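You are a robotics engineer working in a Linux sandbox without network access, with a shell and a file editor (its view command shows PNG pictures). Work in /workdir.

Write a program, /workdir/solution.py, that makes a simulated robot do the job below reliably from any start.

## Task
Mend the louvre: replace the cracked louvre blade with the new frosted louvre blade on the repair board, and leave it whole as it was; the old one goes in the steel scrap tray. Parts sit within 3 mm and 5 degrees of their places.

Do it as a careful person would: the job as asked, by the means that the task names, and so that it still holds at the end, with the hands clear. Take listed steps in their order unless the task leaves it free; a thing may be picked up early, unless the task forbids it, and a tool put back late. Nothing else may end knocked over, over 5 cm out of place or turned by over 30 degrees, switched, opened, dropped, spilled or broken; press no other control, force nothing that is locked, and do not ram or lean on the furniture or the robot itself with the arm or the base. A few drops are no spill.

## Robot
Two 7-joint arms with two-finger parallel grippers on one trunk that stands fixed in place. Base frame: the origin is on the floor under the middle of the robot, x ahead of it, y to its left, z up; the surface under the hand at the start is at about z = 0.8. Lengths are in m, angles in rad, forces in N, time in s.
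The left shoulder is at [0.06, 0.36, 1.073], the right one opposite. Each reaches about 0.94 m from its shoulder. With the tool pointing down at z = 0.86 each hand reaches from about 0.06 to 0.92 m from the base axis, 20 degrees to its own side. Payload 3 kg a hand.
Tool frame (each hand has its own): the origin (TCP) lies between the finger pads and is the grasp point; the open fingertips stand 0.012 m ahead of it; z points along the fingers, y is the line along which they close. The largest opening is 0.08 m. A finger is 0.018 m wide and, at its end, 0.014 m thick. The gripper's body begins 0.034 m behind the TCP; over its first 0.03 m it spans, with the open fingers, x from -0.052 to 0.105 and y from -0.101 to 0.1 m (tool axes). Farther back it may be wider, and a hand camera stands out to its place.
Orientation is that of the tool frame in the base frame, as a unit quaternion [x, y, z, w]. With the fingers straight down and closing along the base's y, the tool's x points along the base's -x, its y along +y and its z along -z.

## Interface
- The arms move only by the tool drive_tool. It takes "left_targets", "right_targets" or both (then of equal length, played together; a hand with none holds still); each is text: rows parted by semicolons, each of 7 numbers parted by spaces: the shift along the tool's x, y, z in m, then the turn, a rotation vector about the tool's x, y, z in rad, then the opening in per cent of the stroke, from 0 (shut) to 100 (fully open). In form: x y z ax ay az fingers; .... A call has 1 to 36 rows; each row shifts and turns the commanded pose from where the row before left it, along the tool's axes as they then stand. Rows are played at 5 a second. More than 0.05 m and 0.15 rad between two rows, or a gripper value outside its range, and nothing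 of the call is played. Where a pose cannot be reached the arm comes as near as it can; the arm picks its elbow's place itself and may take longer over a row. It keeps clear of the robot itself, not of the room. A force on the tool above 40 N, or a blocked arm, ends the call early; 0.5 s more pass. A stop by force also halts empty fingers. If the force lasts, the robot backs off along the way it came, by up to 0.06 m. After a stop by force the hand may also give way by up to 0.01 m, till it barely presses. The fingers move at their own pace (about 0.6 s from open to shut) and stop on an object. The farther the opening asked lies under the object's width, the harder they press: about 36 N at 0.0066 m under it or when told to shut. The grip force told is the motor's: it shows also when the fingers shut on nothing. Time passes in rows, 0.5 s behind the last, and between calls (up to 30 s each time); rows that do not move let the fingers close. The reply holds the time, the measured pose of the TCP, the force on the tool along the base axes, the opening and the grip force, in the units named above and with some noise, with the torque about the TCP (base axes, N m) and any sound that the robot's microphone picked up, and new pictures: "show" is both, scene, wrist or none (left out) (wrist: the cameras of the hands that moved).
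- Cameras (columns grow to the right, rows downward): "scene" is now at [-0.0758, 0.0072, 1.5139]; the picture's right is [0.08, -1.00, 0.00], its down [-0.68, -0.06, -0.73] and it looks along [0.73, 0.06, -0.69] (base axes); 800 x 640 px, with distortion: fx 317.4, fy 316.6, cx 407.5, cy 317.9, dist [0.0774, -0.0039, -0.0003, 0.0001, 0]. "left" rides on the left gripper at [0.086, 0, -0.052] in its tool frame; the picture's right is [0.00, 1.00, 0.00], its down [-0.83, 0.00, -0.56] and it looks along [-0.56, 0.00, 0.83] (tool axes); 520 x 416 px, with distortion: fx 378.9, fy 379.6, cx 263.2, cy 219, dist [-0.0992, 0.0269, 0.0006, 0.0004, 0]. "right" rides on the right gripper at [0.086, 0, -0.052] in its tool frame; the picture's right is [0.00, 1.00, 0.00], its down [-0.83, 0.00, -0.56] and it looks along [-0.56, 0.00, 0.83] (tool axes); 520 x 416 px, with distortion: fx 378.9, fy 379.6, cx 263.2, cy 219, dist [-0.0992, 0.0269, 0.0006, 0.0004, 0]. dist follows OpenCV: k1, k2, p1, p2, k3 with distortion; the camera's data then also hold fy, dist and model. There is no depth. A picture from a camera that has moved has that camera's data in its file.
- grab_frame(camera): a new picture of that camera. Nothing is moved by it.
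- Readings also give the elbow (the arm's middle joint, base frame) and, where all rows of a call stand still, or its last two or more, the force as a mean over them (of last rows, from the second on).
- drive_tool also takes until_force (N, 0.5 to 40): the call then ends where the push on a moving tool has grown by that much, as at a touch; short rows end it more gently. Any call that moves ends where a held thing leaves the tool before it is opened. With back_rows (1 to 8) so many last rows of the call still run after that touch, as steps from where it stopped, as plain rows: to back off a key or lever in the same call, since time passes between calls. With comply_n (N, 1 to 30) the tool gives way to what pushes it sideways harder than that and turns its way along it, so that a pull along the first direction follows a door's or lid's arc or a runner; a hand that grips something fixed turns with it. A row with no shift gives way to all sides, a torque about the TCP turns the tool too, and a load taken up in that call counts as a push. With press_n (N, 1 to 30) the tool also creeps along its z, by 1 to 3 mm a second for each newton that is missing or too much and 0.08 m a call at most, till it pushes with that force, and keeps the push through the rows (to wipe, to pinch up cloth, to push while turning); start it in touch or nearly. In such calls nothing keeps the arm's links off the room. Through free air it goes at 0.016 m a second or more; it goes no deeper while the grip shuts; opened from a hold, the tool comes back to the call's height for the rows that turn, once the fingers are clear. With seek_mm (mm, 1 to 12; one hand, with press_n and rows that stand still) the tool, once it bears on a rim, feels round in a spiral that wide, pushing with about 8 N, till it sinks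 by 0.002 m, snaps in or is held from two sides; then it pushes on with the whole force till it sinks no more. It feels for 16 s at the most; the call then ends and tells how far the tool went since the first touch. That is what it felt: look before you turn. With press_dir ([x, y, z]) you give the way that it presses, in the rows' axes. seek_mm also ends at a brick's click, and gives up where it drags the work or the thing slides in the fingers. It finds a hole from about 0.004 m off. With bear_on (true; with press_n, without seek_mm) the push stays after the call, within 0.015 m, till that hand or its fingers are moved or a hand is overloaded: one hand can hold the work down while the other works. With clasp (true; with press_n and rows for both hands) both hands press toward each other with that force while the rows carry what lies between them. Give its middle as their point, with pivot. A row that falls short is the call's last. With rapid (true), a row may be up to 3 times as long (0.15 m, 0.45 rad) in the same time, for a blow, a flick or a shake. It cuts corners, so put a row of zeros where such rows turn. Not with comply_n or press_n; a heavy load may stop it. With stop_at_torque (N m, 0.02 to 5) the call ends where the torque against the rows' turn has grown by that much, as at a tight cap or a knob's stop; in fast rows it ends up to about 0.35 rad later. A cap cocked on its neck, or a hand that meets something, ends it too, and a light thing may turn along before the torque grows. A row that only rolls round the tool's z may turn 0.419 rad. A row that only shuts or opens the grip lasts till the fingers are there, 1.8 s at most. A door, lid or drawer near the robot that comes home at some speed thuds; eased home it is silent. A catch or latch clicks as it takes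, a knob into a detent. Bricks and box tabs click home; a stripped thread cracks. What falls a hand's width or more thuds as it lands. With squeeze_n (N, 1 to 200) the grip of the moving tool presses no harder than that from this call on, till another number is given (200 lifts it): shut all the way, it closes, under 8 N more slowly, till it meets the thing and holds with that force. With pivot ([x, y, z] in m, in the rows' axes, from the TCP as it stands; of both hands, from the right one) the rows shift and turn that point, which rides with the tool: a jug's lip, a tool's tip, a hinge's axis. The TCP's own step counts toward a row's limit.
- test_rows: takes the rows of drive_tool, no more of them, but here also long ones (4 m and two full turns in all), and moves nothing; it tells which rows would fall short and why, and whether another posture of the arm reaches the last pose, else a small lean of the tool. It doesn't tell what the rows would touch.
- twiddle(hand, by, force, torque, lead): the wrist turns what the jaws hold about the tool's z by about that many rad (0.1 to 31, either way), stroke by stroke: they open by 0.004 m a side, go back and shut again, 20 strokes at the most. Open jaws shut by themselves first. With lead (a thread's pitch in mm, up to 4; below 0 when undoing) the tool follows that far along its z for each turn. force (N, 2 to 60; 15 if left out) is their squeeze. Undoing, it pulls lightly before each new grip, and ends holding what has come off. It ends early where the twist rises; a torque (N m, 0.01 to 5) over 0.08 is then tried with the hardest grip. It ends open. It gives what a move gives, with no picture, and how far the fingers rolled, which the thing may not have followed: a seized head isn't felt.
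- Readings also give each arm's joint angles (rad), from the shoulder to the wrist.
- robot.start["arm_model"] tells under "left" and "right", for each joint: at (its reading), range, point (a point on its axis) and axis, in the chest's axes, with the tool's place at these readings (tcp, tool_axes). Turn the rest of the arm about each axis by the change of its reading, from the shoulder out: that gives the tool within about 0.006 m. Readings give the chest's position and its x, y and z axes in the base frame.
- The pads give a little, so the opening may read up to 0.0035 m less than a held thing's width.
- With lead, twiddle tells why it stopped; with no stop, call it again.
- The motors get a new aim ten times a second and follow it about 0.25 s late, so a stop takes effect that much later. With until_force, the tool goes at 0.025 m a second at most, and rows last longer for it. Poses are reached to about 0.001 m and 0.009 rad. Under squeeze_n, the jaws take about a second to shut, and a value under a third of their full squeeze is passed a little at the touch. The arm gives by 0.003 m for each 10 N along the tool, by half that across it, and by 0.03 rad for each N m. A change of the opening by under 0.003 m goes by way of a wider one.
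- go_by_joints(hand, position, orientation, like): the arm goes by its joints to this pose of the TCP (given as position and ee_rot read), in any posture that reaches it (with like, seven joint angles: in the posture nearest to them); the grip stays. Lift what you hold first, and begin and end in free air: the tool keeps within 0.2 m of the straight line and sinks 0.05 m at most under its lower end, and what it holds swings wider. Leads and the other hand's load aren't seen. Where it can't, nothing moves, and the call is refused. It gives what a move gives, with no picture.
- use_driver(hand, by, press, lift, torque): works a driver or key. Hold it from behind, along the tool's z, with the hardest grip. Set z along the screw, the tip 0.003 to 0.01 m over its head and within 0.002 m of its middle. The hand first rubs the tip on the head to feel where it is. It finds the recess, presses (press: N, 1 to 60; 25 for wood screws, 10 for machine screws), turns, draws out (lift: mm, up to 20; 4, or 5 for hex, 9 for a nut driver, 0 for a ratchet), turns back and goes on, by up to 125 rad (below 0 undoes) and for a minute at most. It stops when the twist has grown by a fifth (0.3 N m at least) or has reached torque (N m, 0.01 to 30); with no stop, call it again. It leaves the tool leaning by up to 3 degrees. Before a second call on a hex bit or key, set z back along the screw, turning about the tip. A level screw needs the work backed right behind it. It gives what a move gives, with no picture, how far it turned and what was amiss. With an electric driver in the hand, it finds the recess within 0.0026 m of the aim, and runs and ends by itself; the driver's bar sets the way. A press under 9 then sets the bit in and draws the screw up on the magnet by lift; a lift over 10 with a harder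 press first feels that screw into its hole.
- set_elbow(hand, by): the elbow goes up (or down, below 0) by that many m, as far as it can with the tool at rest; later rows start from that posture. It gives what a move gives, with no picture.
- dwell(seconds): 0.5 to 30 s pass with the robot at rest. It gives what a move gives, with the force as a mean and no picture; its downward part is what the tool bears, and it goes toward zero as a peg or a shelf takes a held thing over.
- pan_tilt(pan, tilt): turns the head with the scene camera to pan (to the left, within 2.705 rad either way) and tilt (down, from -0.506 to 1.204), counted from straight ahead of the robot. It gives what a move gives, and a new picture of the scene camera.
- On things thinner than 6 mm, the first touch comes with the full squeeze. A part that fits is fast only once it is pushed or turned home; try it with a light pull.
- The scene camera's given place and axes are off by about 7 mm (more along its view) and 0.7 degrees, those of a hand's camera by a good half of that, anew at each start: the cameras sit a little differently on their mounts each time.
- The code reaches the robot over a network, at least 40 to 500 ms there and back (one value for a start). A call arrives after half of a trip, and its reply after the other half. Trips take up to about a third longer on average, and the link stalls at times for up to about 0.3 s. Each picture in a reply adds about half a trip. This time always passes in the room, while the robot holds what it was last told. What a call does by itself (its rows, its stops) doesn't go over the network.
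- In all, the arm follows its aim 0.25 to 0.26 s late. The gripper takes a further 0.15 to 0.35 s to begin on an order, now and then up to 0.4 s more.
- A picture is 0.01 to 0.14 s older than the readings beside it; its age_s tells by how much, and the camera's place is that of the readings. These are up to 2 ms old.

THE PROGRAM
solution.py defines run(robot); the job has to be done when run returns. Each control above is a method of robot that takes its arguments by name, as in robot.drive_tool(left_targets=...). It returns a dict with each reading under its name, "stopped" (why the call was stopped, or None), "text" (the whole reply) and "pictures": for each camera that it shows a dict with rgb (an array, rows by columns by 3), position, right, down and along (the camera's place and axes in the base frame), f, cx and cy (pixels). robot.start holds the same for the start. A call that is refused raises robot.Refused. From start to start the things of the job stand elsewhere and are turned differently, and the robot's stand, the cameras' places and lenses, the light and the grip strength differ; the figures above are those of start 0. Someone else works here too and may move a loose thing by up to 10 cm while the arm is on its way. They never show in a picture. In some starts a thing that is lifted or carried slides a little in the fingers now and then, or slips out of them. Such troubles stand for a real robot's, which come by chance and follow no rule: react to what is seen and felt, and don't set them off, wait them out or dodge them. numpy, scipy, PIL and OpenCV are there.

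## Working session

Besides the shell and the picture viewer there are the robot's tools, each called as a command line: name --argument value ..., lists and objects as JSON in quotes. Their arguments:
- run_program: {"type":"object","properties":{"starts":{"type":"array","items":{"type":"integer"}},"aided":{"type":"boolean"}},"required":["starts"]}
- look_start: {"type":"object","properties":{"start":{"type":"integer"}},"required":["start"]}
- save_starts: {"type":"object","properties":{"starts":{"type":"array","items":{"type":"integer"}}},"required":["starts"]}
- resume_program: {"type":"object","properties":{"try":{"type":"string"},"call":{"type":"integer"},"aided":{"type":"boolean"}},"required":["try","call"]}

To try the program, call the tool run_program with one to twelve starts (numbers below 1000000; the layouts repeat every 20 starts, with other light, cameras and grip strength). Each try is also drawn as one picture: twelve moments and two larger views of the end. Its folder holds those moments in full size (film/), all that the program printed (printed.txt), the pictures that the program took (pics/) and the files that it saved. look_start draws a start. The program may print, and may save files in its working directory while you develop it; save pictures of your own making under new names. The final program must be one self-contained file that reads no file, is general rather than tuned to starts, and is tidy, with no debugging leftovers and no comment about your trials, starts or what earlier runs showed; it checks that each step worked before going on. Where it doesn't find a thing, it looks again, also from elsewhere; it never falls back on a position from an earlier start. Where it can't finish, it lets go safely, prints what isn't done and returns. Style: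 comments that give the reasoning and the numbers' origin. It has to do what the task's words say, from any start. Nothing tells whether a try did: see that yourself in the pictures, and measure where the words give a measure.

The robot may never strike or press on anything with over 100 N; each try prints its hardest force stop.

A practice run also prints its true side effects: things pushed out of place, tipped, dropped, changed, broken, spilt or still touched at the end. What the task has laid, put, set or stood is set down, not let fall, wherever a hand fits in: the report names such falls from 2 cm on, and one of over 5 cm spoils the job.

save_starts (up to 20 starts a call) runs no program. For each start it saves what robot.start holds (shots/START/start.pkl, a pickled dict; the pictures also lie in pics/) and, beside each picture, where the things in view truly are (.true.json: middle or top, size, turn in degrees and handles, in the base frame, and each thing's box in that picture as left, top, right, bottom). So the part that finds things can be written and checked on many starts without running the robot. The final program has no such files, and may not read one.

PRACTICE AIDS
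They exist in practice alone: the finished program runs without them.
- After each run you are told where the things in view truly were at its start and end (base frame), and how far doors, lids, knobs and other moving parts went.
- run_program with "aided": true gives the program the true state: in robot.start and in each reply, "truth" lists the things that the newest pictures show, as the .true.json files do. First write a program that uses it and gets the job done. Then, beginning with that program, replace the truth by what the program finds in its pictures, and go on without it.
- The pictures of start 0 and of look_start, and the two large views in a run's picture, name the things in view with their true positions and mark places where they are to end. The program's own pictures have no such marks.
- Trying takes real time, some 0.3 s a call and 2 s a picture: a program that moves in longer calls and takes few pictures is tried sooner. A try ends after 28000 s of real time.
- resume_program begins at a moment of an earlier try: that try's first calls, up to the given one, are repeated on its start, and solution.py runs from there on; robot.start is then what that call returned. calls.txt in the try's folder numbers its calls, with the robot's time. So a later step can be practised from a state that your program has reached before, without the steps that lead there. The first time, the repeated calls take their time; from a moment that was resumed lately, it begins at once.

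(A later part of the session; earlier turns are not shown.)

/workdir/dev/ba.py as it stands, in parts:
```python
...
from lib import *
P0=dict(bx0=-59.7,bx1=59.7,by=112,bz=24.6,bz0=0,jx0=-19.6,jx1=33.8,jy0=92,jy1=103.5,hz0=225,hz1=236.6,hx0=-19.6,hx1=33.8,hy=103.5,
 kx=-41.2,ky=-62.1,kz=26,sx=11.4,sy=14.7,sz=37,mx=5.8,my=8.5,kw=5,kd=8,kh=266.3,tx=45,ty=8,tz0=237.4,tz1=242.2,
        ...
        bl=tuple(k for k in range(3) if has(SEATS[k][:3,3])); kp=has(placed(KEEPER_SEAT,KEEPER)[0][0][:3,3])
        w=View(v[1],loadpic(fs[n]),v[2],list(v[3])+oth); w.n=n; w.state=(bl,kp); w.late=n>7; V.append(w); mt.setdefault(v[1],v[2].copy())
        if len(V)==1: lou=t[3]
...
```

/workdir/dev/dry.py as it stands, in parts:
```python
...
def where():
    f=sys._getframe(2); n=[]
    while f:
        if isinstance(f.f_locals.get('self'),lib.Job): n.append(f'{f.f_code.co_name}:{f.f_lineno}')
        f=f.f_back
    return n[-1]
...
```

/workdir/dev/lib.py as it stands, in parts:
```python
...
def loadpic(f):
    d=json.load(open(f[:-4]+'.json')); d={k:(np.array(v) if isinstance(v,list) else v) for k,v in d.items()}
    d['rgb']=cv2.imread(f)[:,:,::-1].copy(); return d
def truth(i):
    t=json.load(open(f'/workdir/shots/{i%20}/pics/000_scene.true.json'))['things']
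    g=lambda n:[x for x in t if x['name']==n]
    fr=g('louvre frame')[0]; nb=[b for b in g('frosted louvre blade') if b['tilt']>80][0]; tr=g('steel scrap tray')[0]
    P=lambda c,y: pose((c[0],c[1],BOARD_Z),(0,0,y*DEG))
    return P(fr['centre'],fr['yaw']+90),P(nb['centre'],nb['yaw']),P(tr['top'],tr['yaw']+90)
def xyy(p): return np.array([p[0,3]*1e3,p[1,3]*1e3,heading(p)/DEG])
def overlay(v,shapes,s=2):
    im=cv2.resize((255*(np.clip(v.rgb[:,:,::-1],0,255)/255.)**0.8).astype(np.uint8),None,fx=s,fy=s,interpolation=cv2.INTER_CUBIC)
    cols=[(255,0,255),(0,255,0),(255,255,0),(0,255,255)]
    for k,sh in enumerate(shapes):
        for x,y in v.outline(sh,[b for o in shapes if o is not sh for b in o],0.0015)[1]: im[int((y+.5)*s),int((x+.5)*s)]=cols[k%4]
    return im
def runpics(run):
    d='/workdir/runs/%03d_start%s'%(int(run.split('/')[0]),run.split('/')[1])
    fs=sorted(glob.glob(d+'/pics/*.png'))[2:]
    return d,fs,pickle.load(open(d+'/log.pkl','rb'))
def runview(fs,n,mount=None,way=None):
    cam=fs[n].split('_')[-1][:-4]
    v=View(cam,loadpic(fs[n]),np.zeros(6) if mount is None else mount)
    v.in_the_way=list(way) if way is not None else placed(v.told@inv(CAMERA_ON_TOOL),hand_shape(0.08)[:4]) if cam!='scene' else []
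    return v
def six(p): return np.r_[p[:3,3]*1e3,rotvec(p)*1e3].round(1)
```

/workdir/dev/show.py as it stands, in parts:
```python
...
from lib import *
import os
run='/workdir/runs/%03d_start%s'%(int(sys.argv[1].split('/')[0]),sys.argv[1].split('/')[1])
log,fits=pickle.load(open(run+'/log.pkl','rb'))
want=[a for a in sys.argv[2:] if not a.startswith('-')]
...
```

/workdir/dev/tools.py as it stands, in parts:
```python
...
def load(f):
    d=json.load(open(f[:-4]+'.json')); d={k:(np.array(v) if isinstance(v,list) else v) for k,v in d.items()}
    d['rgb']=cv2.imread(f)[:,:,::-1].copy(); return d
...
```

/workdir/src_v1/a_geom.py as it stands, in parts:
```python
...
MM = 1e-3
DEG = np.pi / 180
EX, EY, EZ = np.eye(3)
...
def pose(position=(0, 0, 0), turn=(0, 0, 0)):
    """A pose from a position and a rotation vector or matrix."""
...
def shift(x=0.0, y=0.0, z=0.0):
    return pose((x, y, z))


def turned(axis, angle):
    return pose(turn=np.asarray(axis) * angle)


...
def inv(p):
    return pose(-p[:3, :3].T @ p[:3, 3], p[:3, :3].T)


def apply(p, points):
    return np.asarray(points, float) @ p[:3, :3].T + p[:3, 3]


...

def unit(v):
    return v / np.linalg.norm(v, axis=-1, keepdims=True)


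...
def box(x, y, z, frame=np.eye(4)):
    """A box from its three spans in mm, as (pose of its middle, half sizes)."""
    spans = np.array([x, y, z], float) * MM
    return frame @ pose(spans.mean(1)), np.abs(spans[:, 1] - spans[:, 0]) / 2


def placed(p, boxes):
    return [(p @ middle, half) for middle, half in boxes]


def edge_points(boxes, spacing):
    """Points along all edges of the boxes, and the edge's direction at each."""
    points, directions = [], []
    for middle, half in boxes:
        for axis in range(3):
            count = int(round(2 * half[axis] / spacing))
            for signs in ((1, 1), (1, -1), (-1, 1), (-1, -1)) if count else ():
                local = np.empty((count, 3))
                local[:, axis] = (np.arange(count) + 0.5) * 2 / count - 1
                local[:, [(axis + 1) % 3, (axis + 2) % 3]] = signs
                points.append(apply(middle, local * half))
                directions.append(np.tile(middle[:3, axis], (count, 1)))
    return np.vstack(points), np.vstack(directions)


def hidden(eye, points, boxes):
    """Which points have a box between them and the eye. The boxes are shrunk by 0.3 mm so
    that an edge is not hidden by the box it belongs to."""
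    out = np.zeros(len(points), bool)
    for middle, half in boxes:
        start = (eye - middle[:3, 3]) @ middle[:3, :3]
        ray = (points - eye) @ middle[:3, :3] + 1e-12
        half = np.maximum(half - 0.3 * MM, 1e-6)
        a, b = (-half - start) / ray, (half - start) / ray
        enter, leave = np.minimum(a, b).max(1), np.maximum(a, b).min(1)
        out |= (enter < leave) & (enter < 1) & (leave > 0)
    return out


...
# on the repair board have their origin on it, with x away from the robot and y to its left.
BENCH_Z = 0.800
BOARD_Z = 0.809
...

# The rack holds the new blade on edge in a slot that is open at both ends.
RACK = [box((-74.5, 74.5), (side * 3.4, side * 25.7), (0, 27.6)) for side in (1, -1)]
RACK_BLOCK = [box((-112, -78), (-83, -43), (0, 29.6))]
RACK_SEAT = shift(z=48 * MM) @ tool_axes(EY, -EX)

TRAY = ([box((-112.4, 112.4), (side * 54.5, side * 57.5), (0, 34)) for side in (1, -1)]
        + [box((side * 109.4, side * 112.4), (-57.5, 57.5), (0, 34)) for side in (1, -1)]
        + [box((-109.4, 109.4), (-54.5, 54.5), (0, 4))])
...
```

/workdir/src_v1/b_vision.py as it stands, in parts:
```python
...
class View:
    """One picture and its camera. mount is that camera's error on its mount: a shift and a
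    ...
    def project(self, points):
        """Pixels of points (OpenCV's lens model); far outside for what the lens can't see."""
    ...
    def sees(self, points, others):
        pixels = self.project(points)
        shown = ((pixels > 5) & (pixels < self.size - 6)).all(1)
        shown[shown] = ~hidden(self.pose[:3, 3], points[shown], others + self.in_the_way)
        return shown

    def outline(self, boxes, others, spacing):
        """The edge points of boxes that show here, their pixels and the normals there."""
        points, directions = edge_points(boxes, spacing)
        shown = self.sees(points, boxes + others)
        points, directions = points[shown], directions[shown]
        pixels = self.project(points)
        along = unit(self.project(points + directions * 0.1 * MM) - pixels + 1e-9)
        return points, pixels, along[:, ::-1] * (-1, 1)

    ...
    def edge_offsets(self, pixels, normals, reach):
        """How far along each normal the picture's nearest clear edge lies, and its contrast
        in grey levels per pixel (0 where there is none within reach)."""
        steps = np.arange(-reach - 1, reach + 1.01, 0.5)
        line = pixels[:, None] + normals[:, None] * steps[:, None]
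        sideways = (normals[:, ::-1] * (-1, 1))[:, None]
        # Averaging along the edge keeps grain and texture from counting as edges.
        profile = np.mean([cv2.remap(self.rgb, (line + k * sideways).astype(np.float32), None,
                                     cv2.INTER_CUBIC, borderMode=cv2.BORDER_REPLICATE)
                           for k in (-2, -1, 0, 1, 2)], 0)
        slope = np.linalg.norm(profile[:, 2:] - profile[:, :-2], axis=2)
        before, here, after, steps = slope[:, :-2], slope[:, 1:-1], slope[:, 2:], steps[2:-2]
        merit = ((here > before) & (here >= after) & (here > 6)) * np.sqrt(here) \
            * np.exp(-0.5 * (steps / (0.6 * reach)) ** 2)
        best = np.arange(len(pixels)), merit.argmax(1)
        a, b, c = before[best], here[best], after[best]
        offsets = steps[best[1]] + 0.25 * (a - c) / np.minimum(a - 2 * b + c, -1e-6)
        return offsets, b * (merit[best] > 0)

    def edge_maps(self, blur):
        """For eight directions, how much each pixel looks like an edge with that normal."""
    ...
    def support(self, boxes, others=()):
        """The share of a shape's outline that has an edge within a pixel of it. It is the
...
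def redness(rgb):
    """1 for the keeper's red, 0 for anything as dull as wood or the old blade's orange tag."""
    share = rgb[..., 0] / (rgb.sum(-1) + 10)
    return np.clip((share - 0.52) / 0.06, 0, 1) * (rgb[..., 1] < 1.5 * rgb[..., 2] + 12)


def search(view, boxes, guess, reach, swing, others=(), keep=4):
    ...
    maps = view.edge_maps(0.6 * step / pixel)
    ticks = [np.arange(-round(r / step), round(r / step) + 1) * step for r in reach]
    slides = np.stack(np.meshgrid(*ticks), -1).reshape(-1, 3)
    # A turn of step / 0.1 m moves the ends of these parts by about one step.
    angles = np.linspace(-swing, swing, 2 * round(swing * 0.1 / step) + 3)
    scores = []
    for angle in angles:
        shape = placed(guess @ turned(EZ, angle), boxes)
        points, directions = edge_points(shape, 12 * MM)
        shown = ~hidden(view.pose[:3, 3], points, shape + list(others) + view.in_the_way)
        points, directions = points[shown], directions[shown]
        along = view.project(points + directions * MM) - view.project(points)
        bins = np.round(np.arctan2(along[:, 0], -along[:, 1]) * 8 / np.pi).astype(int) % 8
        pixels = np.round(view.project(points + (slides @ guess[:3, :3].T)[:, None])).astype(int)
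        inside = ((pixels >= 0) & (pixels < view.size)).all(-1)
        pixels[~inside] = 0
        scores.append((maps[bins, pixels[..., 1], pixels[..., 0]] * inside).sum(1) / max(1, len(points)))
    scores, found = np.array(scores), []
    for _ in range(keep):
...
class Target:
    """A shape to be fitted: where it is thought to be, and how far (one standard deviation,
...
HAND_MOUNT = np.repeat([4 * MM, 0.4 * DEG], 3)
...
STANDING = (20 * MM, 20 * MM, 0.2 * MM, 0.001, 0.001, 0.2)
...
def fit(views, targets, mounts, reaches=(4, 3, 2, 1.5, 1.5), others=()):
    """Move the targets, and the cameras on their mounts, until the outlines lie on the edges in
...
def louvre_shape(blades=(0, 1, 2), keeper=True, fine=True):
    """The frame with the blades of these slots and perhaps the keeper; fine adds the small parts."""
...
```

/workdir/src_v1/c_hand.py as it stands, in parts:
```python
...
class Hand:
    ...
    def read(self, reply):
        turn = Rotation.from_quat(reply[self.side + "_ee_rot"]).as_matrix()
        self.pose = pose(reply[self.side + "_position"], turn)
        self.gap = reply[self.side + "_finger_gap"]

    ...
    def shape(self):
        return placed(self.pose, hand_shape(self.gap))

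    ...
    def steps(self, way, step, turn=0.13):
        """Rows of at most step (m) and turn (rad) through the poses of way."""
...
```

```bash
cd /workdir/dev && export OMP_NUM_THREADS=1; python3 - <<'EOF'
s=open('ba.py').read()
s=s.replace("w=View(v[1],loadpic(fs[n]),v[2],list(v[3])+oth);","pc=loadpic(fs[n]); pc['rgb']=255*(pc['rgb']/255.)**GAMMA; w=View(v[1],pc,v[2],list(v[3])+oth);")
s=s.replace("P0=dict(","import os\nGAMMA=float(os.environ.get('G',1))\nP0=dict(")
s=s.replace("FIX={","P0.update(bx0=-60,bx1=60,bz=25,bz0=1,jx0=-20,jx1=34,jy0=91.5,jy1=103.5,hx0=-20,hx1=34,hz1=237,sx=12,sy=15,mx=6,my=9,ry0=81,ru0=-12,rlz0=-5.5,rlz1=-2.5,ruz0=3.7,ruz1=6.7,r_keep=1.5,r_blade=1,r_sock=.8,r_rail=.8,tz0=236.8,tz1=241.8,kh=267)\nFIX={")
open('ba.py','w').write(s)
EOF
(G=1.6 python3 ba.py focal > /tmp/a.txt & G=2.2 python3 ba.py focal > /tmp/b.txt; wait); tail -8 /tmp/a.txt | cut -c1-1400; tail -8 /tmp/b.txt | cut -c1-1400
```

```text
5 [0.52, 0.726] 103
bx0=-59.88(+0.1±0.1) bx1=60.27(+0.3±0.1) by=111.71(-0.3±0.1) bz=25.49(+0.5±0.1) bz0=1.10(+0.1±0.2) jx0=-20.07(-0.1±0.0) jx1=34.16(+0.2±0.0) jy0=91.37(-0.1±0.0) jy1=103.28(-0.2±0.0) hz0=224.61(-0.4±0.0) hz1=236.75(-0.3±0.1) hx0=-19.80(+0.2±0.0) hx1=34.24(+0.2±0.1) hy=103.31(-0.2±0.0) kx=-41.31(-0.1±0.0) ky=-62.10(+0.0±0.0) kz=26.00(+0.0±1.0) sx=11.96(-0.0±0.1) sy=14.93(-0.1±0.1) sz=37.38(+0.4±0.1) mx=6.02(+0.0±0.1) my=8.99(-0.0±0.1) kw=5.09(+0.1±0.1) kd=7.97(-0.0±0.0) kh=267.32(+0.3±0.2) tx=45.52(+0.5±0.3) ty=8.01(+0.0±0.1) tz0=236.69(-0.1±0.1) tz1=241.74(-0.1±0.1) bt=2.41(-0.1±0.0) slope=34.93(-0.1±0.0) pitch=55.98(-0.0±0.0) ry0=80.66(-0.3±0.0) ry1=91.09(-0.4±0.0) rl0=-19.79(+0.2±0.2) rl1=43.47(+0.5±0.3) ru0=-12.29(-0.3±0.1) ru1=43.14(+0.1±0.1) rlz0=-5.66(-0.2±0.0) rlz1=-2.43(+0.1±0.0) ruz0=3.77(+0.1±0.0) ruz1=6.76(+0.1±0.0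) r_base=1.60(+0.1±0.2) r_frame=1.05(+0.1±0.1) r_keep=2.38(+0.9±0.2) r_blade=1.28(+0.3±0.1) r_sock=0.82(+0.0±0.3) r_rail=0.91(+0.1±0.1) bloom=0.39(+0.4±0.0) zoff -0.97
8/0 [ 0.52  0.34 -0.59] f [-0.  0.] [ 0.97  0.54 -1.42  5.65 -2.16 -9.13  1.45  0.11  1.07  1.33  5.46  0.23]
9/21 [ 0.32 -0.25 -0.83] f [-0. -0.] [ 1.37 -1.46 -5.73 -3.67 -2.61  3.91  3.87 -1.15  0.59  2.22 -7.08  2.93]
9/22 [-0.51  1.3  -0.01] f [-0. -0.] [ 3.36  0.92  1.   -1.33 -0.49  7.27  0.55  4.61  7.17 14.84 -0.43  0.75]
9/30 [-0.44  1.53 -0.58] f [0. 0.] [ 3.14 -0.59  4.28 -8.69 -7.93  0.36  3.51 -1.46  8.85 -1.3  -2.05 -2.31]
9/34 [-0.16  0.39 -0.67] f [-0. -0.] [ 3.32  4.41  4.29  4.45 -7.98  2.36  4.26  2.16 -2.35  9.25 -6.5   2.97]
9/35 [-0.41  1.42 -0.81] f [ 0. -0.] [ 3.78  0.32 -4.79 -4.3   0.81 -2.4   2.89  4.34 12.98  6.9   1.03  0.27]
5 [0.462, 0.65] 103
bx0=-59.81(+0.2±0.1) bx1=60.18(+0.2±0.1) by=111.60(-0.4±0.1) bz=25.51(+0.5±0.1) bz0=1.13(+0.1±0.2) jx0=-20.12(-0.1±0.0) jx1=34.12(+0.1±0.1) jy0=91.34(-0.2±0.0) jy1=103.28(-0.2±0.0) hz0=224.59(-0.4±0.1) hz1=236.77(-0.2±0.1) hx0=-19.82(+0.2±0.0) hx1=34.14(+0.1±0.1) hy=103.31(-0.2±0.0) kx=-41.36(-0.2±0.0) ky=-62.08(+0.0±0.0) kz=26.00(+0.0±1.0) sx=11.97(-0.0±0.1) sy=14.95(-0.0±0.1) sz=37.46(+0.5±0.2) mx=5.84(-0.2±0.3) my=8.92(-0.1±0.2) kw=5.04(+0.0±0.1) kd=8.03(+0.0±0.0) kh=267.10(+0.1±0.2) tx=45.55(+0.5±0.3) ty=8.11(+0.1±0.1) tz0=236.77(-0.0±0.1) tz1=241.77(-0.0±0.2) bt=2.41(-0.1±0.0) slope=34.93(-0.1±0.0) pitch=55.97(-0.0±0.0) ry0=80.60(-0.4±0.0) ry1=91.01(-0.5±0.1) rl0=-19.86(+0.1±0.2) rl1=43.42(+0.4±0.3) ru0=-12.41(-0.4±0.1) ru1=43.17(+0.2±0.2) rlz0=-5.72(-0.2±0.0) rlz1=-2.37(+0.1±0.0) ruz0=3.74(+0.0±0.0) ruz1=6.78(+0.1±0.0) r_base=1.44(-0.1±0.2) r_frame=1.03(+0.0±0.1) r_keep=2.33(+0.8±0.2) r_blade=1.32(+0.3±0.1) r_sock=0.81(+0.0±0.4) r_rail=0.97(+0.2±0.1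) bloom=0.24(+0.2±0.0) zoff -0.98
8/0 [ 0.54  0.34 -0.58] f [-0.  0.] [ 0.9   0.51 -1.35  5.48 -1.84 -9.37  1.42  0.13  1.14  1.33  5.59  0.03]
9/21 [ 0.35 -0.22 -0.84] f [-0. -0.] [ 1.35 -1.53 -5.69 -3.96 -2.44  3.81  3.94 -1.15  0.62  2.2  -7.37  2.97]
9/22 [-0.49  1.3   0.01] f [-0. -0.] [ 3.24  0.85  1.07 -1.62 -0.05  7.26  0.56  4.48  7.11 14.51 -0.48  0.42]
9/30 [-0.41  1.51 -0.59] f [0. 0.] [ 3.12 -0.6   4.31 -8.86 -7.82  0.34  3.52 -1.46  8.86 -1.22 -2.13 -2.16]
9/34 [-0.14  0.42 -0.68] f [-0. -0.] [ 3.31  4.36  4.32  4.2  -7.81  2.32  4.3   2.36 -2.42  9.92 -6.61  3.16]
9/35 [-0.39  1.42 -0.8 ] f [ 0. -0.] [ 3.84  0.29 -4.72 -4.44  0.66 -2.47  2.9   4.24 12.91  6.68  0.97  0.38]
```

```bash
cd /workdir && python3 - <<'EOF'
import re
s=open('src/a_geom.py').read()
s=s.replace('''def unit(v):''','''def levelled(p, height):
    """p at this height, and turned a little so that its most upright axis is quite upright."""
    axis = p[:3, np.abs(p[2, :3]).argmax()]
    return pose((*p[:2, 3], height), (pose(turn=np.cross(axis, EZ) / axis[2]) @ p)[:3, :3])


def unit(v):''')
old=s[s.index('def edge_points'):s.index('def hidden')]
new='''def edge_points(boxes, spacing):
    """Points along all edges of the boxes, and the normals of the two faces that meet at each."""
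    points, faces = [], []
    for middle, half in boxes:
        for axis in range(3):
            count, across = int(round(2 * half[axis] / spacing)), [(axis + 1) % 3, (axis + 2) % 3]
            for signs in ((1, 1), (1, -1), (-1, 1), (-1, -1)) if count else ():
                local = np.empty((count, 3))
                local[:, axis] = (np.arange(count) + 0.5) * 2 / count - 1
                local[:, across] = signs
                points.append(apply(middle, local * half))
                faces.append(np.tile((middle[:3, across] * signs).T, (count, 1, 1)))
    return np.vstack(points), *np.vstack(faces).swapaxes(0, 1)


'''
s=s.replace(old,new)
old=s[s.index('BENCH_Z = '):s.index('# The rack holds')]
new='''BOARD_Z = 0.808
ROUNDING = 1.1 * MM

# A blade: x across its width (the way it slides in), y along its length, z its normal.
BLADE = [box((-40, 40), (-90, 90), (-2.45, 2.45))]
BLADE_HALF_WIDTH = 0.040
SLOPE = 35 * DEG
SEATS = [shift(z=height * MM) @ turned(EY, SLOPE) for height in (65, 121, 177)]

# The keeper bar: origin in the middle of its foot, x toward the tab that hooks over the pin.
KEEPER = [box((-5, 5), (-7.9, 7.9), (0, 241)), box((5, 45.5), (-8, 8), (210.6, 215.9))]
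KEEPER_SEAT = shift(-41.3 * MM, -62.1 * MM, 26 * MM)
SOCKET_DEPTH = 0.0114

FRAME = [box((-59.8, 60.2), (-111.7, 111.7), (1, 25.3)),
         box((-20, 34.2), (91.4, 103.3), (25.3, 224.7)),
         box((-20, 34.2), (-91.4, -103.3), (25.3, 224.7)),
         box((-19.8, 34.2), (-103.3, 103.3), (224.7, 236.8)),
         box((-12, 12), (-15, 15), (-0.7, 11.4), KEEPER_SEAT)]
SOCKET_MOUTH = [box((-6.3, 6.3), (-9.3, 9.3), (11.3, 11.7), KEEPER_SEAT)]
# Each slot is a pair of rails on either jamb, 6.3 mm apart; the lower rail reaches 8 mm
# farther out than the upper one.
RAILS = [box(reach, (side * 80.7, side * 91.2), height, seat)
         for seat in SEATS for side in (1, -1)
         for reach, height in (((-20, 43.5), (-5.7, -2.5)), ((-12.3, 43.2), (3.8, 6.8)))]

'''
s=s.replace(old,new)
s=s.replace("(side * 3.4, side * 25.7), (0, 27.6))","(side * 3.4, side * 26), (1, 28.3))").replace("box((-112, -78), (-83, -43), (0, 29.6))","box((-112, -78), (-83, -43), (1, 30.3))").replace("RACK_SEAT = shift(z=48 * MM)","RACK_SEAT = shift(z=48.5 * MM)")
open('src/a_geom.py','w').write(s)

s=open('src/b_vision.py').read()
old=s[s.index('        points, directions = edge_points(boxes, spacing)\n        shown = self.sees'):s.index('        along = unit(self.project(points + directions * 0.1')]
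new='''        points, a, b = edge_points(boxes, spacing)
        shown = self.sees(points, boxes + others)
        points, a, b = points[shown], a[shown], b[shown]
        directions = np.cross(a, b)
        # A rounded edge shows where the ray grazes it or, seen from the front, half way round.
        grazed = unit(np.cross(directions, points - self.pose[:3, 3]))
        on_a, on_b = (np.sum(grazed * face, 1, keepdims=True) for face in (a, b))
        points = points + ROUNDING * (np.where(on_a * on_b > 0, grazed * np.sign(on_a), unit(a + b)) - a - b)
        pixels = self.project(points)
'''
s=s.replace(old,new)
s=s.replace('''        offsets = steps[best[1]] + 0.25 * (a - c) / np.minimum(a - 2 * b + c, -1e-6)
        return offsets, b * (merit[best] > 0)''','''        offsets = steps[best[1]] + 0.25 * (a - c) / np.minimum(a - 2 * b + c, -1e-6)
        # Blur spreads the bright side into the dark one, by 0.74 pixel between black and white.
        ahead, behind = (profile[best[0], np.clip(best[1] + k, 0, len(steps) + 3)].mean(1) for k in (5, -1))
        return offsets + 0.74 * (ahead - behind) / (ahead + behind + 20), b * (merit[best] > 0)''')
s=s.replace('''        points, directions = edge_points(shape, 12 * MM)
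        shown = ~hidden(view.pose[:3, 3], points, shape + list(others) + view.in_the_way)
        points, directions = points[shown], directions[shown]''','''        points, a, b = edge_points(shape, 12 * MM)
        shown = ~hidden(view.pose[:3, 3], points, shape + list(others) + view.in_the_way)
        points, directions = points[shown], np.cross(a, b)[shown]''')
open('src/b_vision.py','w').write(s)
EOF
grep -n BENCH_Z src/*.py; cd dev; cat > t9.py <<'EOF'
# replay calibration and per-view louvre fits
from lib import *
def state(t):
    cs=[b[0][:3,3] for b in t[0]]; has=lambda c:any(np.linalg.norm(c-x)<2e-3 for x in cs)
    return tuple(k for k in range(3) if has(SEATS[k][:3,3])),has(placed(KEEPER_SEAT,KEEPER)[0][0][:3,3])
def calib(run):
    d,fs,(log,fits)=runpics(run); vs,ts,_=[f for f in fits if len(f[0])==4][0]
    views=[runview(fs,v[0],v[2],v[3]) for v in vs]; T=Target(louvre_shape(),levelled(ts[0][3],BOARD_Z),STANDING)
    m={v[1]:(v[2],np.diag(HAND_MOUNT**2)) for v in vs}
    m=fit(views,[T],m,(3,2.5,1.5,1.5,1.5))
    return d,fs,fits,log,m,T.pose,[v.support(T.shape) for v in views]
if __name__=='__main__':
  for run in sys.argv[1:]:
    d,fs,fits,log,m,L,sup=calib(run); print(run,xyy(L)-xyy(truth(int(run.split('/')[1]))[0]),round(L[2,3]*1e3,2),np.round(sup,2)); use={}
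    for vs,ts,oth in fits:
        for t in ts:
            if len(t[0])>=20:
                for v in vs: use[v[0]]=(v,t,list(oth)+[b for u in ts if u is not t for b in placed(u[3],u[0])])
    out=[]
    for n,(v,t,oth) in sorted(use.items()):
        V=runview(fs,n,m[v[1]][0],v[3]); T=Target(louvre_shape(*state(t)),L,STANDING); fit([V],[T],m,others=oth); e=six(inv(L)@T.pose)
        out.append('%d%s %.1f %.1f %.0f s%.2f'%(n,v[1][0],e[0],e[1],e[5],V.support(T.shape,oth)))
    print('    ',' | '.join(out))
EOF
OMP_NUM_THREADS=1 python3 t9.py 8/0 9/21 9/22 9/30 9/34 9/35
```

```text
8/0 [ 0.25  0.44 -0.56] 808.39 [0.82 0.71 0.82 0.82]
     1r 0.0 0.0 0 s0.83 | 2r 0.0 -0.0 -0 s0.71 | 4l 0.1 0.0 0 s0.82 | 5l -0.1 0.0 2 s0.84 | 6l 0.4 0.2 0 s0.82 | 7r 0.8 0.4 2 s0.79 | 10l 0.4 0.1 0 s0.81 | 11r -0.2 0.4 2 s0.78 | 12l 0.4 0.1 1 s0.79 | 13r -0.2 0.6 2 s0.80 | 14l 0.3 0.1 1 s0.80 | 15r -0.2 0.6 3 s0.78 | 16r -0.2 0.3 1 s0.81 | 17r 0.6 -0.2 -1 s0.77 | 19l -0.0 0.3 2 s0.80 | 20r -0.1 0.2 2 s0.80 | 21l -0.1 0.0 1 s0.84 | 22r -0.1 0.3 1 s0.84 | 25l 0.1 0.1 -0 s0.78 | 26l 0.4 0.2 1 s0.81 | 27r 0.4 -0.2 2 s0.79 | 28l 0.4 0.2 1 s0.80 | 29r 0.4 -0.1 1 s0.80 | 30l 0.3 0.3 1 s0.80 | 31r 0.4 -0.3 2 s0.81 | 32l 0.5 0.3 2 s0.79
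9/21 [-0.11 -0.02 -0.43] 808.18 [0.85 0.74 0.77 0.86]
     1r -0.1 -0.1 -0 s0.85 | 2r 0.0 0.1 0 s0.74 | 3l 0.0 -0.1 -1 s0.78 | 4l 0.0 -0.0 0 s0.86 | 5l 0.1 -0.1 -1 s0.81 | 6r 0.4 0.4 -2 s0.88 | 9l -0.1 -0.2 -1 s0.81 | 10r -1.4 0.2 -3 s0.82 | 11l -0.1 -0.2 -1 s0.83 | 12r -1.5 0.1 -2 s0.79 | 13l -0.1 -0.1 -0 s0.81 | 14r -1.5 0.1 -2 s0.76 | 15r -1.4 0.3 -2 s0.82 | 16r -0.2 -0.2 2 s0.79 | 18l -0.2 -0.1 1 s0.89 | 19r -1.0 -0.1 1 s0.81 | 20l -0.1 -0.3 1 s0.85 | 21r -1.0 -0.1 1 s0.82 | 24l -0.2 -0.1 1 s0.84 | 25r -0.4 -0.0 0 s0.81 | 26l 1.0 -0.2 -1 s0.83 | 27r -0.1 0.1 0 s0.79 | 28l 1.0 -0.2 -1 s0.83 | 29r -0.3 -0.0 1 s0.80 | 30l 1.0 -0.2 -1 s0.82 | 31l 1.0 -0.3 -2 s0.84
9/22 [-0.39  1.26 -0.06] 807.88 [0.83 0.76 0.73 0.83]
     1r 0.1 0.1 3 s0.85 | 2r 0.2 -0.0 2 s0.79 | 3l -0.2 0.4 4 s0.81 | 4l -0.3 -0.0 -2 s0.87 | 5l 0.4 0.3 -0 s0.83 | 6r 0.5 1.1 0 s0.87
9/30 [ 0.46  1.13 -0.66] 808.01 [0.87 0.72 0.52 0.81]
     1r 0.1 0.1 2 s0.87 | 2r 0.2 0.0 1 s0.74 | 3l -0.8 0.6 8 s0.70 | 4l -0.2 -0.2 -3 s0.81 | 5l -0.8 1.6 0 s0.65 | 6r 0.4 0.9 -2 s0.81 | 9l -0.5 1.0 2 s0.68 | 10r -1.3 1.0 2 s0.72 | 11l -0.5 1.2 2 s0.66 | 12r -1.4 1.0 4 s0.73 | 13l -0.4 1.2 2 s0.75 | 14r -1.5 1.0 4 s0.73 | 15r -1.4 1.3 4 s0.74 | 16r 0.7 0.1 4 s0.82 | 18l 0.0 0.2 -3 s0.84 | 19r 0.0 -0.0 3 s0.76 | 20l 0.1 0.2 -4 s0.80 | 21r 0.0 -0.1 3 s0.78 | 24l 0.1 0.2 -4 s0.82 | 25r 0.9 0.2 3 s0.84 | 26l -0.4 0.5 2 s0.59 | 28l 1.3 0.1 12 s0.24
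9/34 [ 0.12  0.68 -0.43] 807.73 [0.82 0.71 0.8  0.8 ]
     1r 0.0 0.1 2 s0.84 | 2r 0.3 -0.1 0 s0.72 | 3l -0.0 0.2 1 s0.81 | 4l -0.2 -0.0 -1 s0.83 | 5l 0.1 0.3 -1 s0.82 | 6r 0.8 0.6 -2 s0.87 | 9l 0.0 0.1 -1 s0.80 | 10r -1.4 -0.2 -1 s0.74 | 11l 0.2 0.2 -1 s0.77 | 12r -1.5 -0.1 -1 s0.77 | 13l 0.3 0.3 -0 s0.79 | 14r -1.4 -0.1 -2 s0.71
9/35 [ 0.33  1.4  -0.99] 807.8 [0.81 0.7  0.69 0.82]
     1r 0.0 0.1 2 s0.82 | 2r 0.4 0.1 2 s0.77 | 3l -0.2 0.4 5 s0.84 | 4l -0.3 -0.0 -2 s0.86 | 5l 0.2 1.2 -2 s0.78 | 6r 0.7 1.0 1 s0.86 | 9l 0.5 1.1 -1 s0.83 | 10r -0.9 0.6 3 s0.73 | 11l 0.3 1.2 -1 s0.81 | 12r -1.1 0.6 4 s0.70 | 13l 0.3 1.1 0 s0.79 | 14r -1.0 0.5 4 s0.69
```

```bash
cd /workdir/dev && cat > t10.py <<'EOF'
from t9 import *
ims=[]
for run in sys.argv[1:]:
    d,fs,(log,fits)=runpics(run)
    F=[f for f in fits if len(f[0])==2 and len(f[1][1][0])==2]
    for f in (F[0],F[-1]):
        v=f[0][1]; V=runview(fs,v[0],v[2],v[3]); c=V.project(apply(f[1][0][3],(-.05,-.06,.15))).astype(int)
        sl=np.s_[110:416,c[0]-60:c[0]+60]
        ims.append(np.vstack([V.rgb[:,:,::-1][sl],np.dstack([redness(V.rgb)*255]*3)[sl]]))
cv2.imwrite('../v/m.png',cv2.resize(np.hstack(ims),None,fx=1.5,fy=1.5))
EOF
OMP_NUM_THREADS=1 python3 t10.py 9/21 9/30 9/34 9/35
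```

```text
[ WARN:0@0.674] global loadsave.cpp:1063 imwrite_ Unsupported depth image for selected encoder is fallbacked to CV_8U.
```

View /workdir/v/m.png

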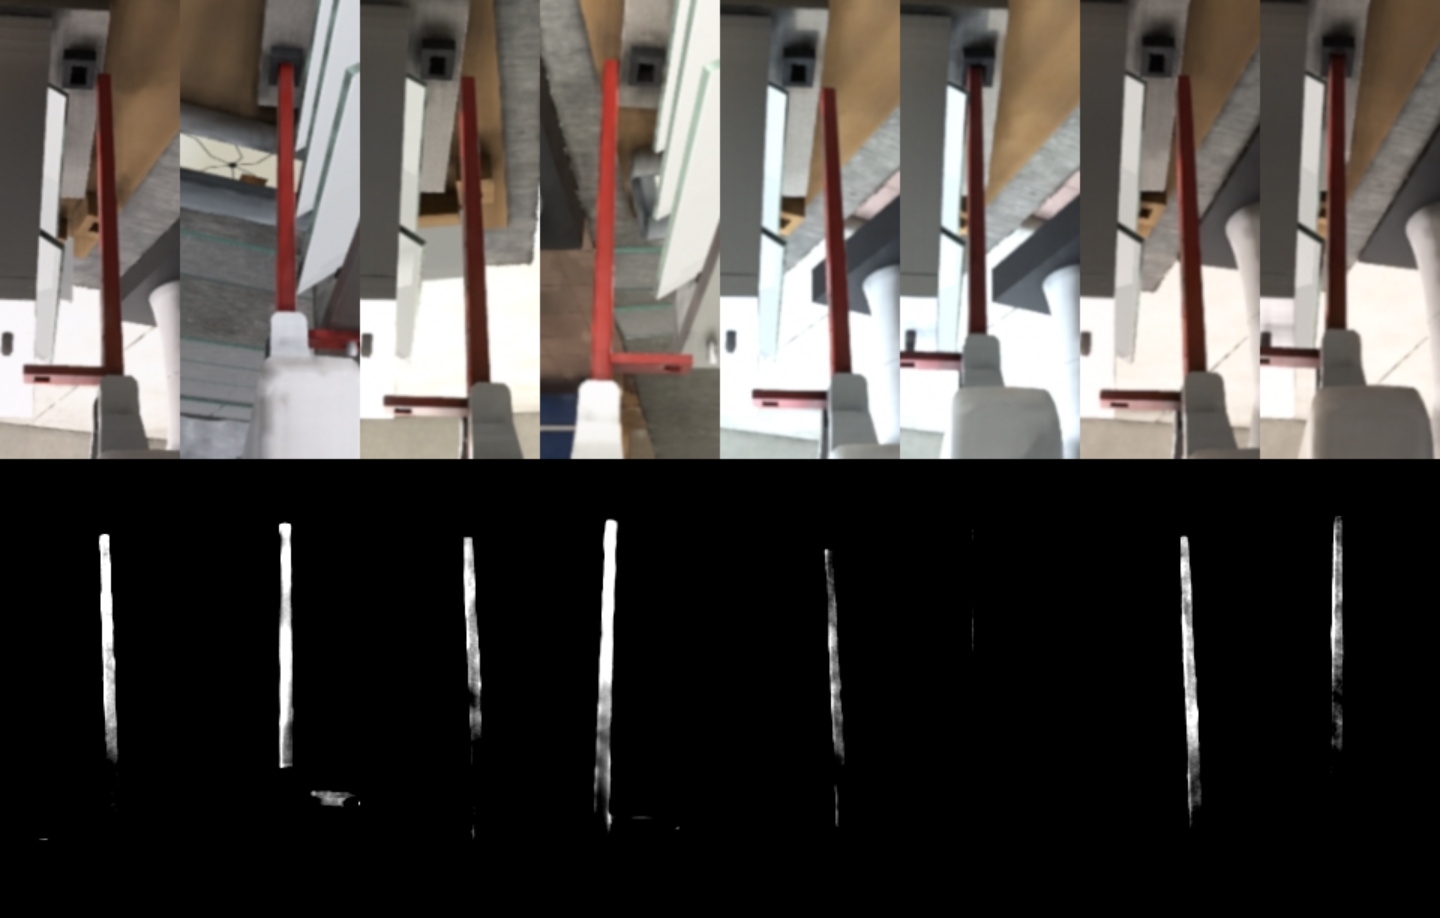

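```bash
cd /workdir/dev && cat > slides.py <<'EOF'
from lib import *
for run in sys.argv[1:]:
    d,fs,(log,fits)=runpics(run); print('==',run); last={}
    for n,r in enumerate(log):
        if not r.get('truth') or not r['pictures']: continue
        for s in('left','right'):
            if not 0.003<r[s+'_finger_gap']<0.018: last.pop(s,None); continue
            T=pose(r[s+'_position'],Rotation.from_quat(r[s+'_ee_rot']).as_matrix()); want='keeper' if r[s+'_finger_gap']>0.012 else 'blade'
            c=[(apply(inv(T),t['centre'])*1e3,t) for t in r['truth'] if want in t['name'] and 'centre' in t]
            if not c: continue
            p,t=min(c,key=lambda x:np.linalg.norm(x[0]))
            if np.linalg.norm(p)<160 and (s not in last or np.abs(p-last[s]).max()>2): print(n,r['clock'],s,want,p.round(1),'tilt',t.get('tilt'),'gap',r[s+'_finger_gap'],'F',r[s+'_gripper_force']); last[s]=p
EOF
OMP_NUM_THREADS=1 python3 slides.py 8/0 9/21 9/22 9/30 9/34 9/35; grep -E "lift_keeper|seat_keeper" ../runs/009_start21/dbg.txt | sed 's/ q \[.*\]//' | cut -c1-190 | head -24; python3 - <<'EOF'
import pickle
log,_=pickle.load(open('/workdir/runs/009_start30/log.pkl','rb'))
print([(r['clock'],r['right_finger_gap'],r['right_gripper_force']) for r in log[58:100:2]])
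print(log[64]['text'])
EOF
```

```text
== 8/0
#13 t48.3 lift_keeper:713 l rows 7 at [ 455.  -120.2 1105.2] err [-0.3  1.5  0.3  1.5  0.7 -0.8] F [-0.1, 0.8, 0.2] gap 0.0401 
   fit lift_keeper:714/see_louvre:642 ['l5'] 22 at [476.01 -49.81 808.53] 17.46 moved [ 0.3  0.3  0.  -0.1 -0.  -1.7] sup [0.76] 0.2s
#15 t49.7 lift_keeper:715 l rows 2 at [ 455.2 -120.1 1093.9] err [-0.4  1.1 -0.3  1.6 -1.2 -2.5] F [-0.1, -0.9, -0.3] gap 0.0401 
#16 t50.7 lift_keeper:716 l rows 2 at [ 454.9 -121.5 1093.8] err [ 0.3 -0.1 -0.2  1.6 -1.2 -4.5] F [0.1, 0.5, 0.1] gap 0.0401 
#17 t53.9 lift_keeper:717 l rows 13 at [ 455.1 -122.5 1056. ] err [ 0.5 -1.1 -0.4  1.6 -1.2 -4.5] F [0.4, -0.2, -0.1] gap 0.0401 
#18 t55.6 lift_keeper:719 l rows 4 at [ 455.1 -122.6 1056.1] err [ 0.5 -1.2 -0.5  1.6 -1.2 -4.5] F [0.2, -0.1, -0.5] gap 0.0158 
#19 t57.4 lift_keeper:723 l rows 6 at [ 454.7 -121.7 1082.2] err [ 0.6 -0.2 -0.6  1.6 -1.2 -4.5] F [0.5, -0.2, -1.8] gap 0.0156 
#20 t61.4 lift_keeper:724 l rows 17 at [ 289.5  112.3 1177.1] err [-0.6  0.7  1.2  3.8  4.4 -3.5] F [-0.6, -0.3, -0.1] gap 0.0156 
#39 t109.3 seat_keeper:732 l rows 20 at [ 437.1 -128.4 1085.4] err [-1.1 -0.3  0.8  4.3 -2.9 -2.7] F [0.2, -0.1, -1.7] gap 0.0156 
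#40 t113.3 seat_keeper:734 r rows 17 at [ 524.2 -295.8 1135.6] err [ 1.5  1.1 -1.2  1.3 -0.2 -4.9] F [-0.2, -0.2, -0.7] gap 0.0797 
   fit seat_keeper:736/measure:691 ['r10'] 20 at [474.82 -50.02 808.66] 17.41 moved [-1.2  0.1  0.   0.2  0.8 -2.1] sup [0.8] 0.2s
   find12 seat_keeper:736/measure:696 ['r10'] 2 at [ 436.03 -128.68 1073.37] 17.67 moved [-1.2 12.   0.1  0.8  4.8  1. ] sup [0.93] 0.6s
   fit seat_keeper:736/measure:697 ['l9', 'r10'] 20 at [475.36 -50.25 808.81] 17.26 moved [ 0.4 -0.4  0.1 -0.9 -0.2 -2.7] sup [0.76, 0.79] 0.5s
   fit seat_keeper:736/measure:697 ['l9', 'r10'] 2 at [ 436.7  -129.82 1073.83] 17.7 moved [-0.9 11.6 -1.1  4.   4.4  1.5] sup [0.23, 0.9] 0.5s
#43 t116.5 seat_keeper:737 l rows 6 at [ 456.4 -121.2 1083.4] err [-1.8 -0.5  0.6 -0.4 -2.  -3.1] F [-0.4, 0.0, -1.2] gap 0.0156 
#44 t117.6 seat_keeper:738 l rows 2 at [ 455.2 -121.2 1083.8] err [-0.6 -0.1  0.2 -0.4 -2.  -3.1] F [-1.0, 0.1, -0.5] gap 0.0156 
   fit seat_keeper:736/measure:691 ['r12'] 20 at [474.81 -50.32 808.83] 17.4 moved [-0.5  0.1  0.   0.3  0.6  2.5] sup [0.78] 0.2s
   find12 seat_keeper:736/measure:696 ['r12'] 2 at [ 454.87 -121.07 1084.17] 18.83 moved [ -0.3  -0.4   0.2   1.8 -15.5   4.1] sup [0.96] 0.6s
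   fit seat_keeper:736/measure:697 ['l11', 'r12'] 20 at [475.28 -50.22 808.86] 17.28 moved [ 0.5 -0.   0.  -0.7 -0.4 -2. ] sup [0.77, 0.77] 0.6s
   fit seat_keeper:736/measure:697 ['l11', 'r12'] 2 at [ 455.01 -120.99 1084.17] 18.81 moved [ -0.1  -0.4   0.3  -0.3 -15.2   4.2] sup [0.24, 0.95] 0.6s
#47 t120.2 seat_keeper:737 l rows 2 at [ 455.  -121.3 1083.5] err [-0.3 -0.   0.2  2.1 -1.6 -1.7] F [-0.5, 0.3, -1.0] gap 0.0156 
#48 t121.2 seat_keeper:738 l rows 2 at [ 454.9 -121.3 1084.3] err [-0.2 -0.  -0.6  2.1 -1.6 -1.7] F [0.4, 0.0, -0.8] gap 0.0156 
#49 t123.2 seat_keeper:739 l rows 6 at [ 454.7 -121.8 1067.4] err [ 0.2 -0.4 -1.7  0.2 -1.9 -1.7] F [0.4, -0.7, 0.5] gap 0.0156 stopped in row 6 (left hand): the force on the tool changed by
   fit seat_keeper:740/measure:691 ['r14'] 20 at [474.9  -50.44 808.87] 17.34 moved [-0.4 -0.1  0.   0.3  0.4  0.9] sup [0.74] 0.4sTraceback (most recent call last):
  File "/workdir/dev/slides.py", line 7, in <module>
    if not 0.003<r[s+'_finger_gap']<0.018: last.pop(s,None); continue
                 ~^^^^^^^^^^^^^^^^^
KeyError: 'left_finger_gap'
Traceback (most recent call last):
  File "<stdin>", line 3, in <module>
KeyError: 'clock'
```

```bash
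cd /workdir/dev && sed -i 's/^    for n,r in enumerate(log):/    r={}\n    for n,r1 in enumerate(log):\n        r={**r,**r1}/' slides.py && OMP_NUM_THREADS=1 python3 slides.py 8/0 8/10 9/21 9/22 9/30 9/34 9/35;  python3 - <<'EOF'
import pickle
log,_=pickle.load(open('/workdir/runs/009_start30/log.pkl','rb'))
print([(r['clock'],r['right_finger_gap'],r['right_gripper_force']) for r in log[58:100] if 'clock' in r][::2])
print(log[64]['text']); print([r['text'] for r in log if 'clock' not in r][0]); print([t for t in log[99]['truth'] if 'keeper' in t['name']])
EOF
```

```text
== 8/0
23 66.4 left keeper [-18.3  -0.5  99. ] tilt 0 gap 0.0156 F 36.6
32 87.8 right blade [ 0.3  0.4 38. ] tilt 95 gap 0.0049 F 36.0
67 156.5 right keeper [-20.   -0.4 101. ] tilt 0 gap 0.0154 F 36.3
76 180.8 left blade [-13.7  -0.4  36.8] tilt 144 gap 0.0046 F 36.1
== 8/10
23 61.7 left keeper [-22.1  -0.7 101.9] tilt 0 gap 0.016 F 20.1
32 82.9 right blade [ 0.8  0.  39.7] tilt 95 gap 0.0047 F 20.0
== 9/21
22 67.1 left keeper [-20.2   0.2 111.9] tilt 0 gap 0.0156 F 26.4
31 86.3 right blade [ 2.4  0.4 39.9] tilt 95 gap 0.0047 F 25.4
66 152.6 right keeper [-20.5   0.1 100.1] tilt 0 gap 0.0158 F 26.1
78 181.6 left blade [-2.  -0.7 43.1] tilt 144 gap 0.0048 F 25.6
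== 9/22
22 67.5 left keeper [-20.7  -0.9  99.7] tilt 0 gap 0.0159 F 29.6
31 86.9 right blade [ 0.9  0.6 36.1] tilt 95 gap 0.005 F 29.8
== 9/30
22 75.3 left keeper [-21.5  -0.3 100.1] tilt 0 gap 0.0159 F 31.0
31 94.5 right blade [ 1.8  0.1 38.2] tilt 95 gap 0.0049 F 30.7
66 163.4 right keeper [-19.6  -0.6 120.8] tilt 1 gap 0.0155 F 30.9
78 193.2 left blade [-18.8  -0.2  38.1] tilt 144 gap 0.0049 F 31.2
103 233.6 right keeper [-11.7  -0.3 122.2] tilt 4 gap 0.0155 F 31.5
== 9/34
22 72.2 left keeper [-20.6  -0.5  99.5] tilt 0 gap 0.016 F 24.0
31 93.8 right blade [ 1.6  0.1 41.8] tilt 95 gap 0.0048 F 24.4
== 9/35
22 70.9 left keeper [-20.3  -0.1  99.1] tilt 0 gap 0.0157 F 23.9
31 90.7 right blade [ 1.  -0.5 37.6] tilt 95 gap 0.0049 F 23.9
50 128.9 left keeper [-18.3   0.1  98.8] tilt 0 gap 0.0157 F 23.6
[(150.8, 0.0398, 0.0), (155.0, 0.0398, 0.0), (158.5, 0.0157, 31.4), (163.4, 0.0155, 30.9), (171.3, 0.0155, 31.3), (175.5, 0.0155, 31.1), (179.2, 0.0155, 30.9), (182.5, 0.0155, 31.0), (188.1, 0.0155, 30.7), (195.6, 0.0155, 31.3), (199.0, 0.0155, 30.9), (205.0, 0.0155, 30.2), (208.6, 0.0155, 31.1), (213.2, 0.0155, 31.0), (218.5, 0.0155, 31.3), (224.6, 0.0155, 31.1)]
clock: 161.5
left_position: [0.4015, 0.3568, 1.2029]
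left_ee_rot: [0.002, 1.0, 0.003, -0.001]
left_contact_force: [-0.2, 0.4, 0.3]
left_ft_torque: [0.01, -0.02, -0.02]
left_finger_gap: 0.0395
left_gripper_force: 0.1
left_joint angles: [0.838, -0.857, -0.553, 2.344, -0.414, 1.58, 0.449]
left_elbow: [-0.0387, 0.5322, 1.3337]
right_position: [0.1765, -0.191, 1.18]
right_ee_rot: [-0.137, 0.991, 0.001, -0.003]
right_contact_force: [-0.2, 0.6, -0.7]
right_ft_torque: [-0.01, 0.0, 0.04]
right_finger_gap: 0.0155
right_gripper_force: 31.2
right_joint angles: [0.628, -1.192, 0.18, 2.648, 0.171, 1.682, 0.44]
right_elbow: [-0.1594, -0.5023, 1.2667]
right joints allow a turn about the tool's z of: [2.618, -5.585]
chest position: [-0.0, -0.0, 1.073]
chest axes: [[1.0, 0.0, 0.0], [0.0, 1.0, 0.0], [0.0, 0.0, 1.0]]
head pan, tilt: [-0.208, 0.934]
taken
[{'name': 'red keeper bar', 'centre': [0.285, -0.059, 0.966], 'size': [0.016, 0.05, 0.241], 'yaw': -100.0, 'tilt': 1, 'foot_top_z': [0.845, 1.087]}]
```

```bash
cd /workdir/dev && cat > t11.py <<'EOF'
from lib import *
d,fs,_=runpics('9/37'); pc=loadpic(fs[0]); V=View('scene',pc,np.zeros(6)); a=np.hstack([pc['rgb'][150:400,220:470,::-1],np.dstack([redness(V.rgb)*255]*3)[150:400,220:470].astype(np.uint8)])
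a=cv2.resize(a,None,fx=1.664,fy=1.664)
ims=[]
for run in('9/22','9/35','9/34','9/30','9/21'):
    d,fs,_=runpics(run); V=runview(fs,7); ims.append(overlay(V,[placed(truth(int(run[2:]))[2],TRAY)],1)[:,110:420])
b=np.hstack(ims); A=np.zeros((416,b.shape[1],3),np.uint8); A[:a.shape[0],:a.shape[1]]=a[:416]
cv2.imwrite('../v/m.png',np.vstack([A,b]))
EOF
OMP_NUM_THREADS=1 python3 t11.py
```

```text
(no output)
```

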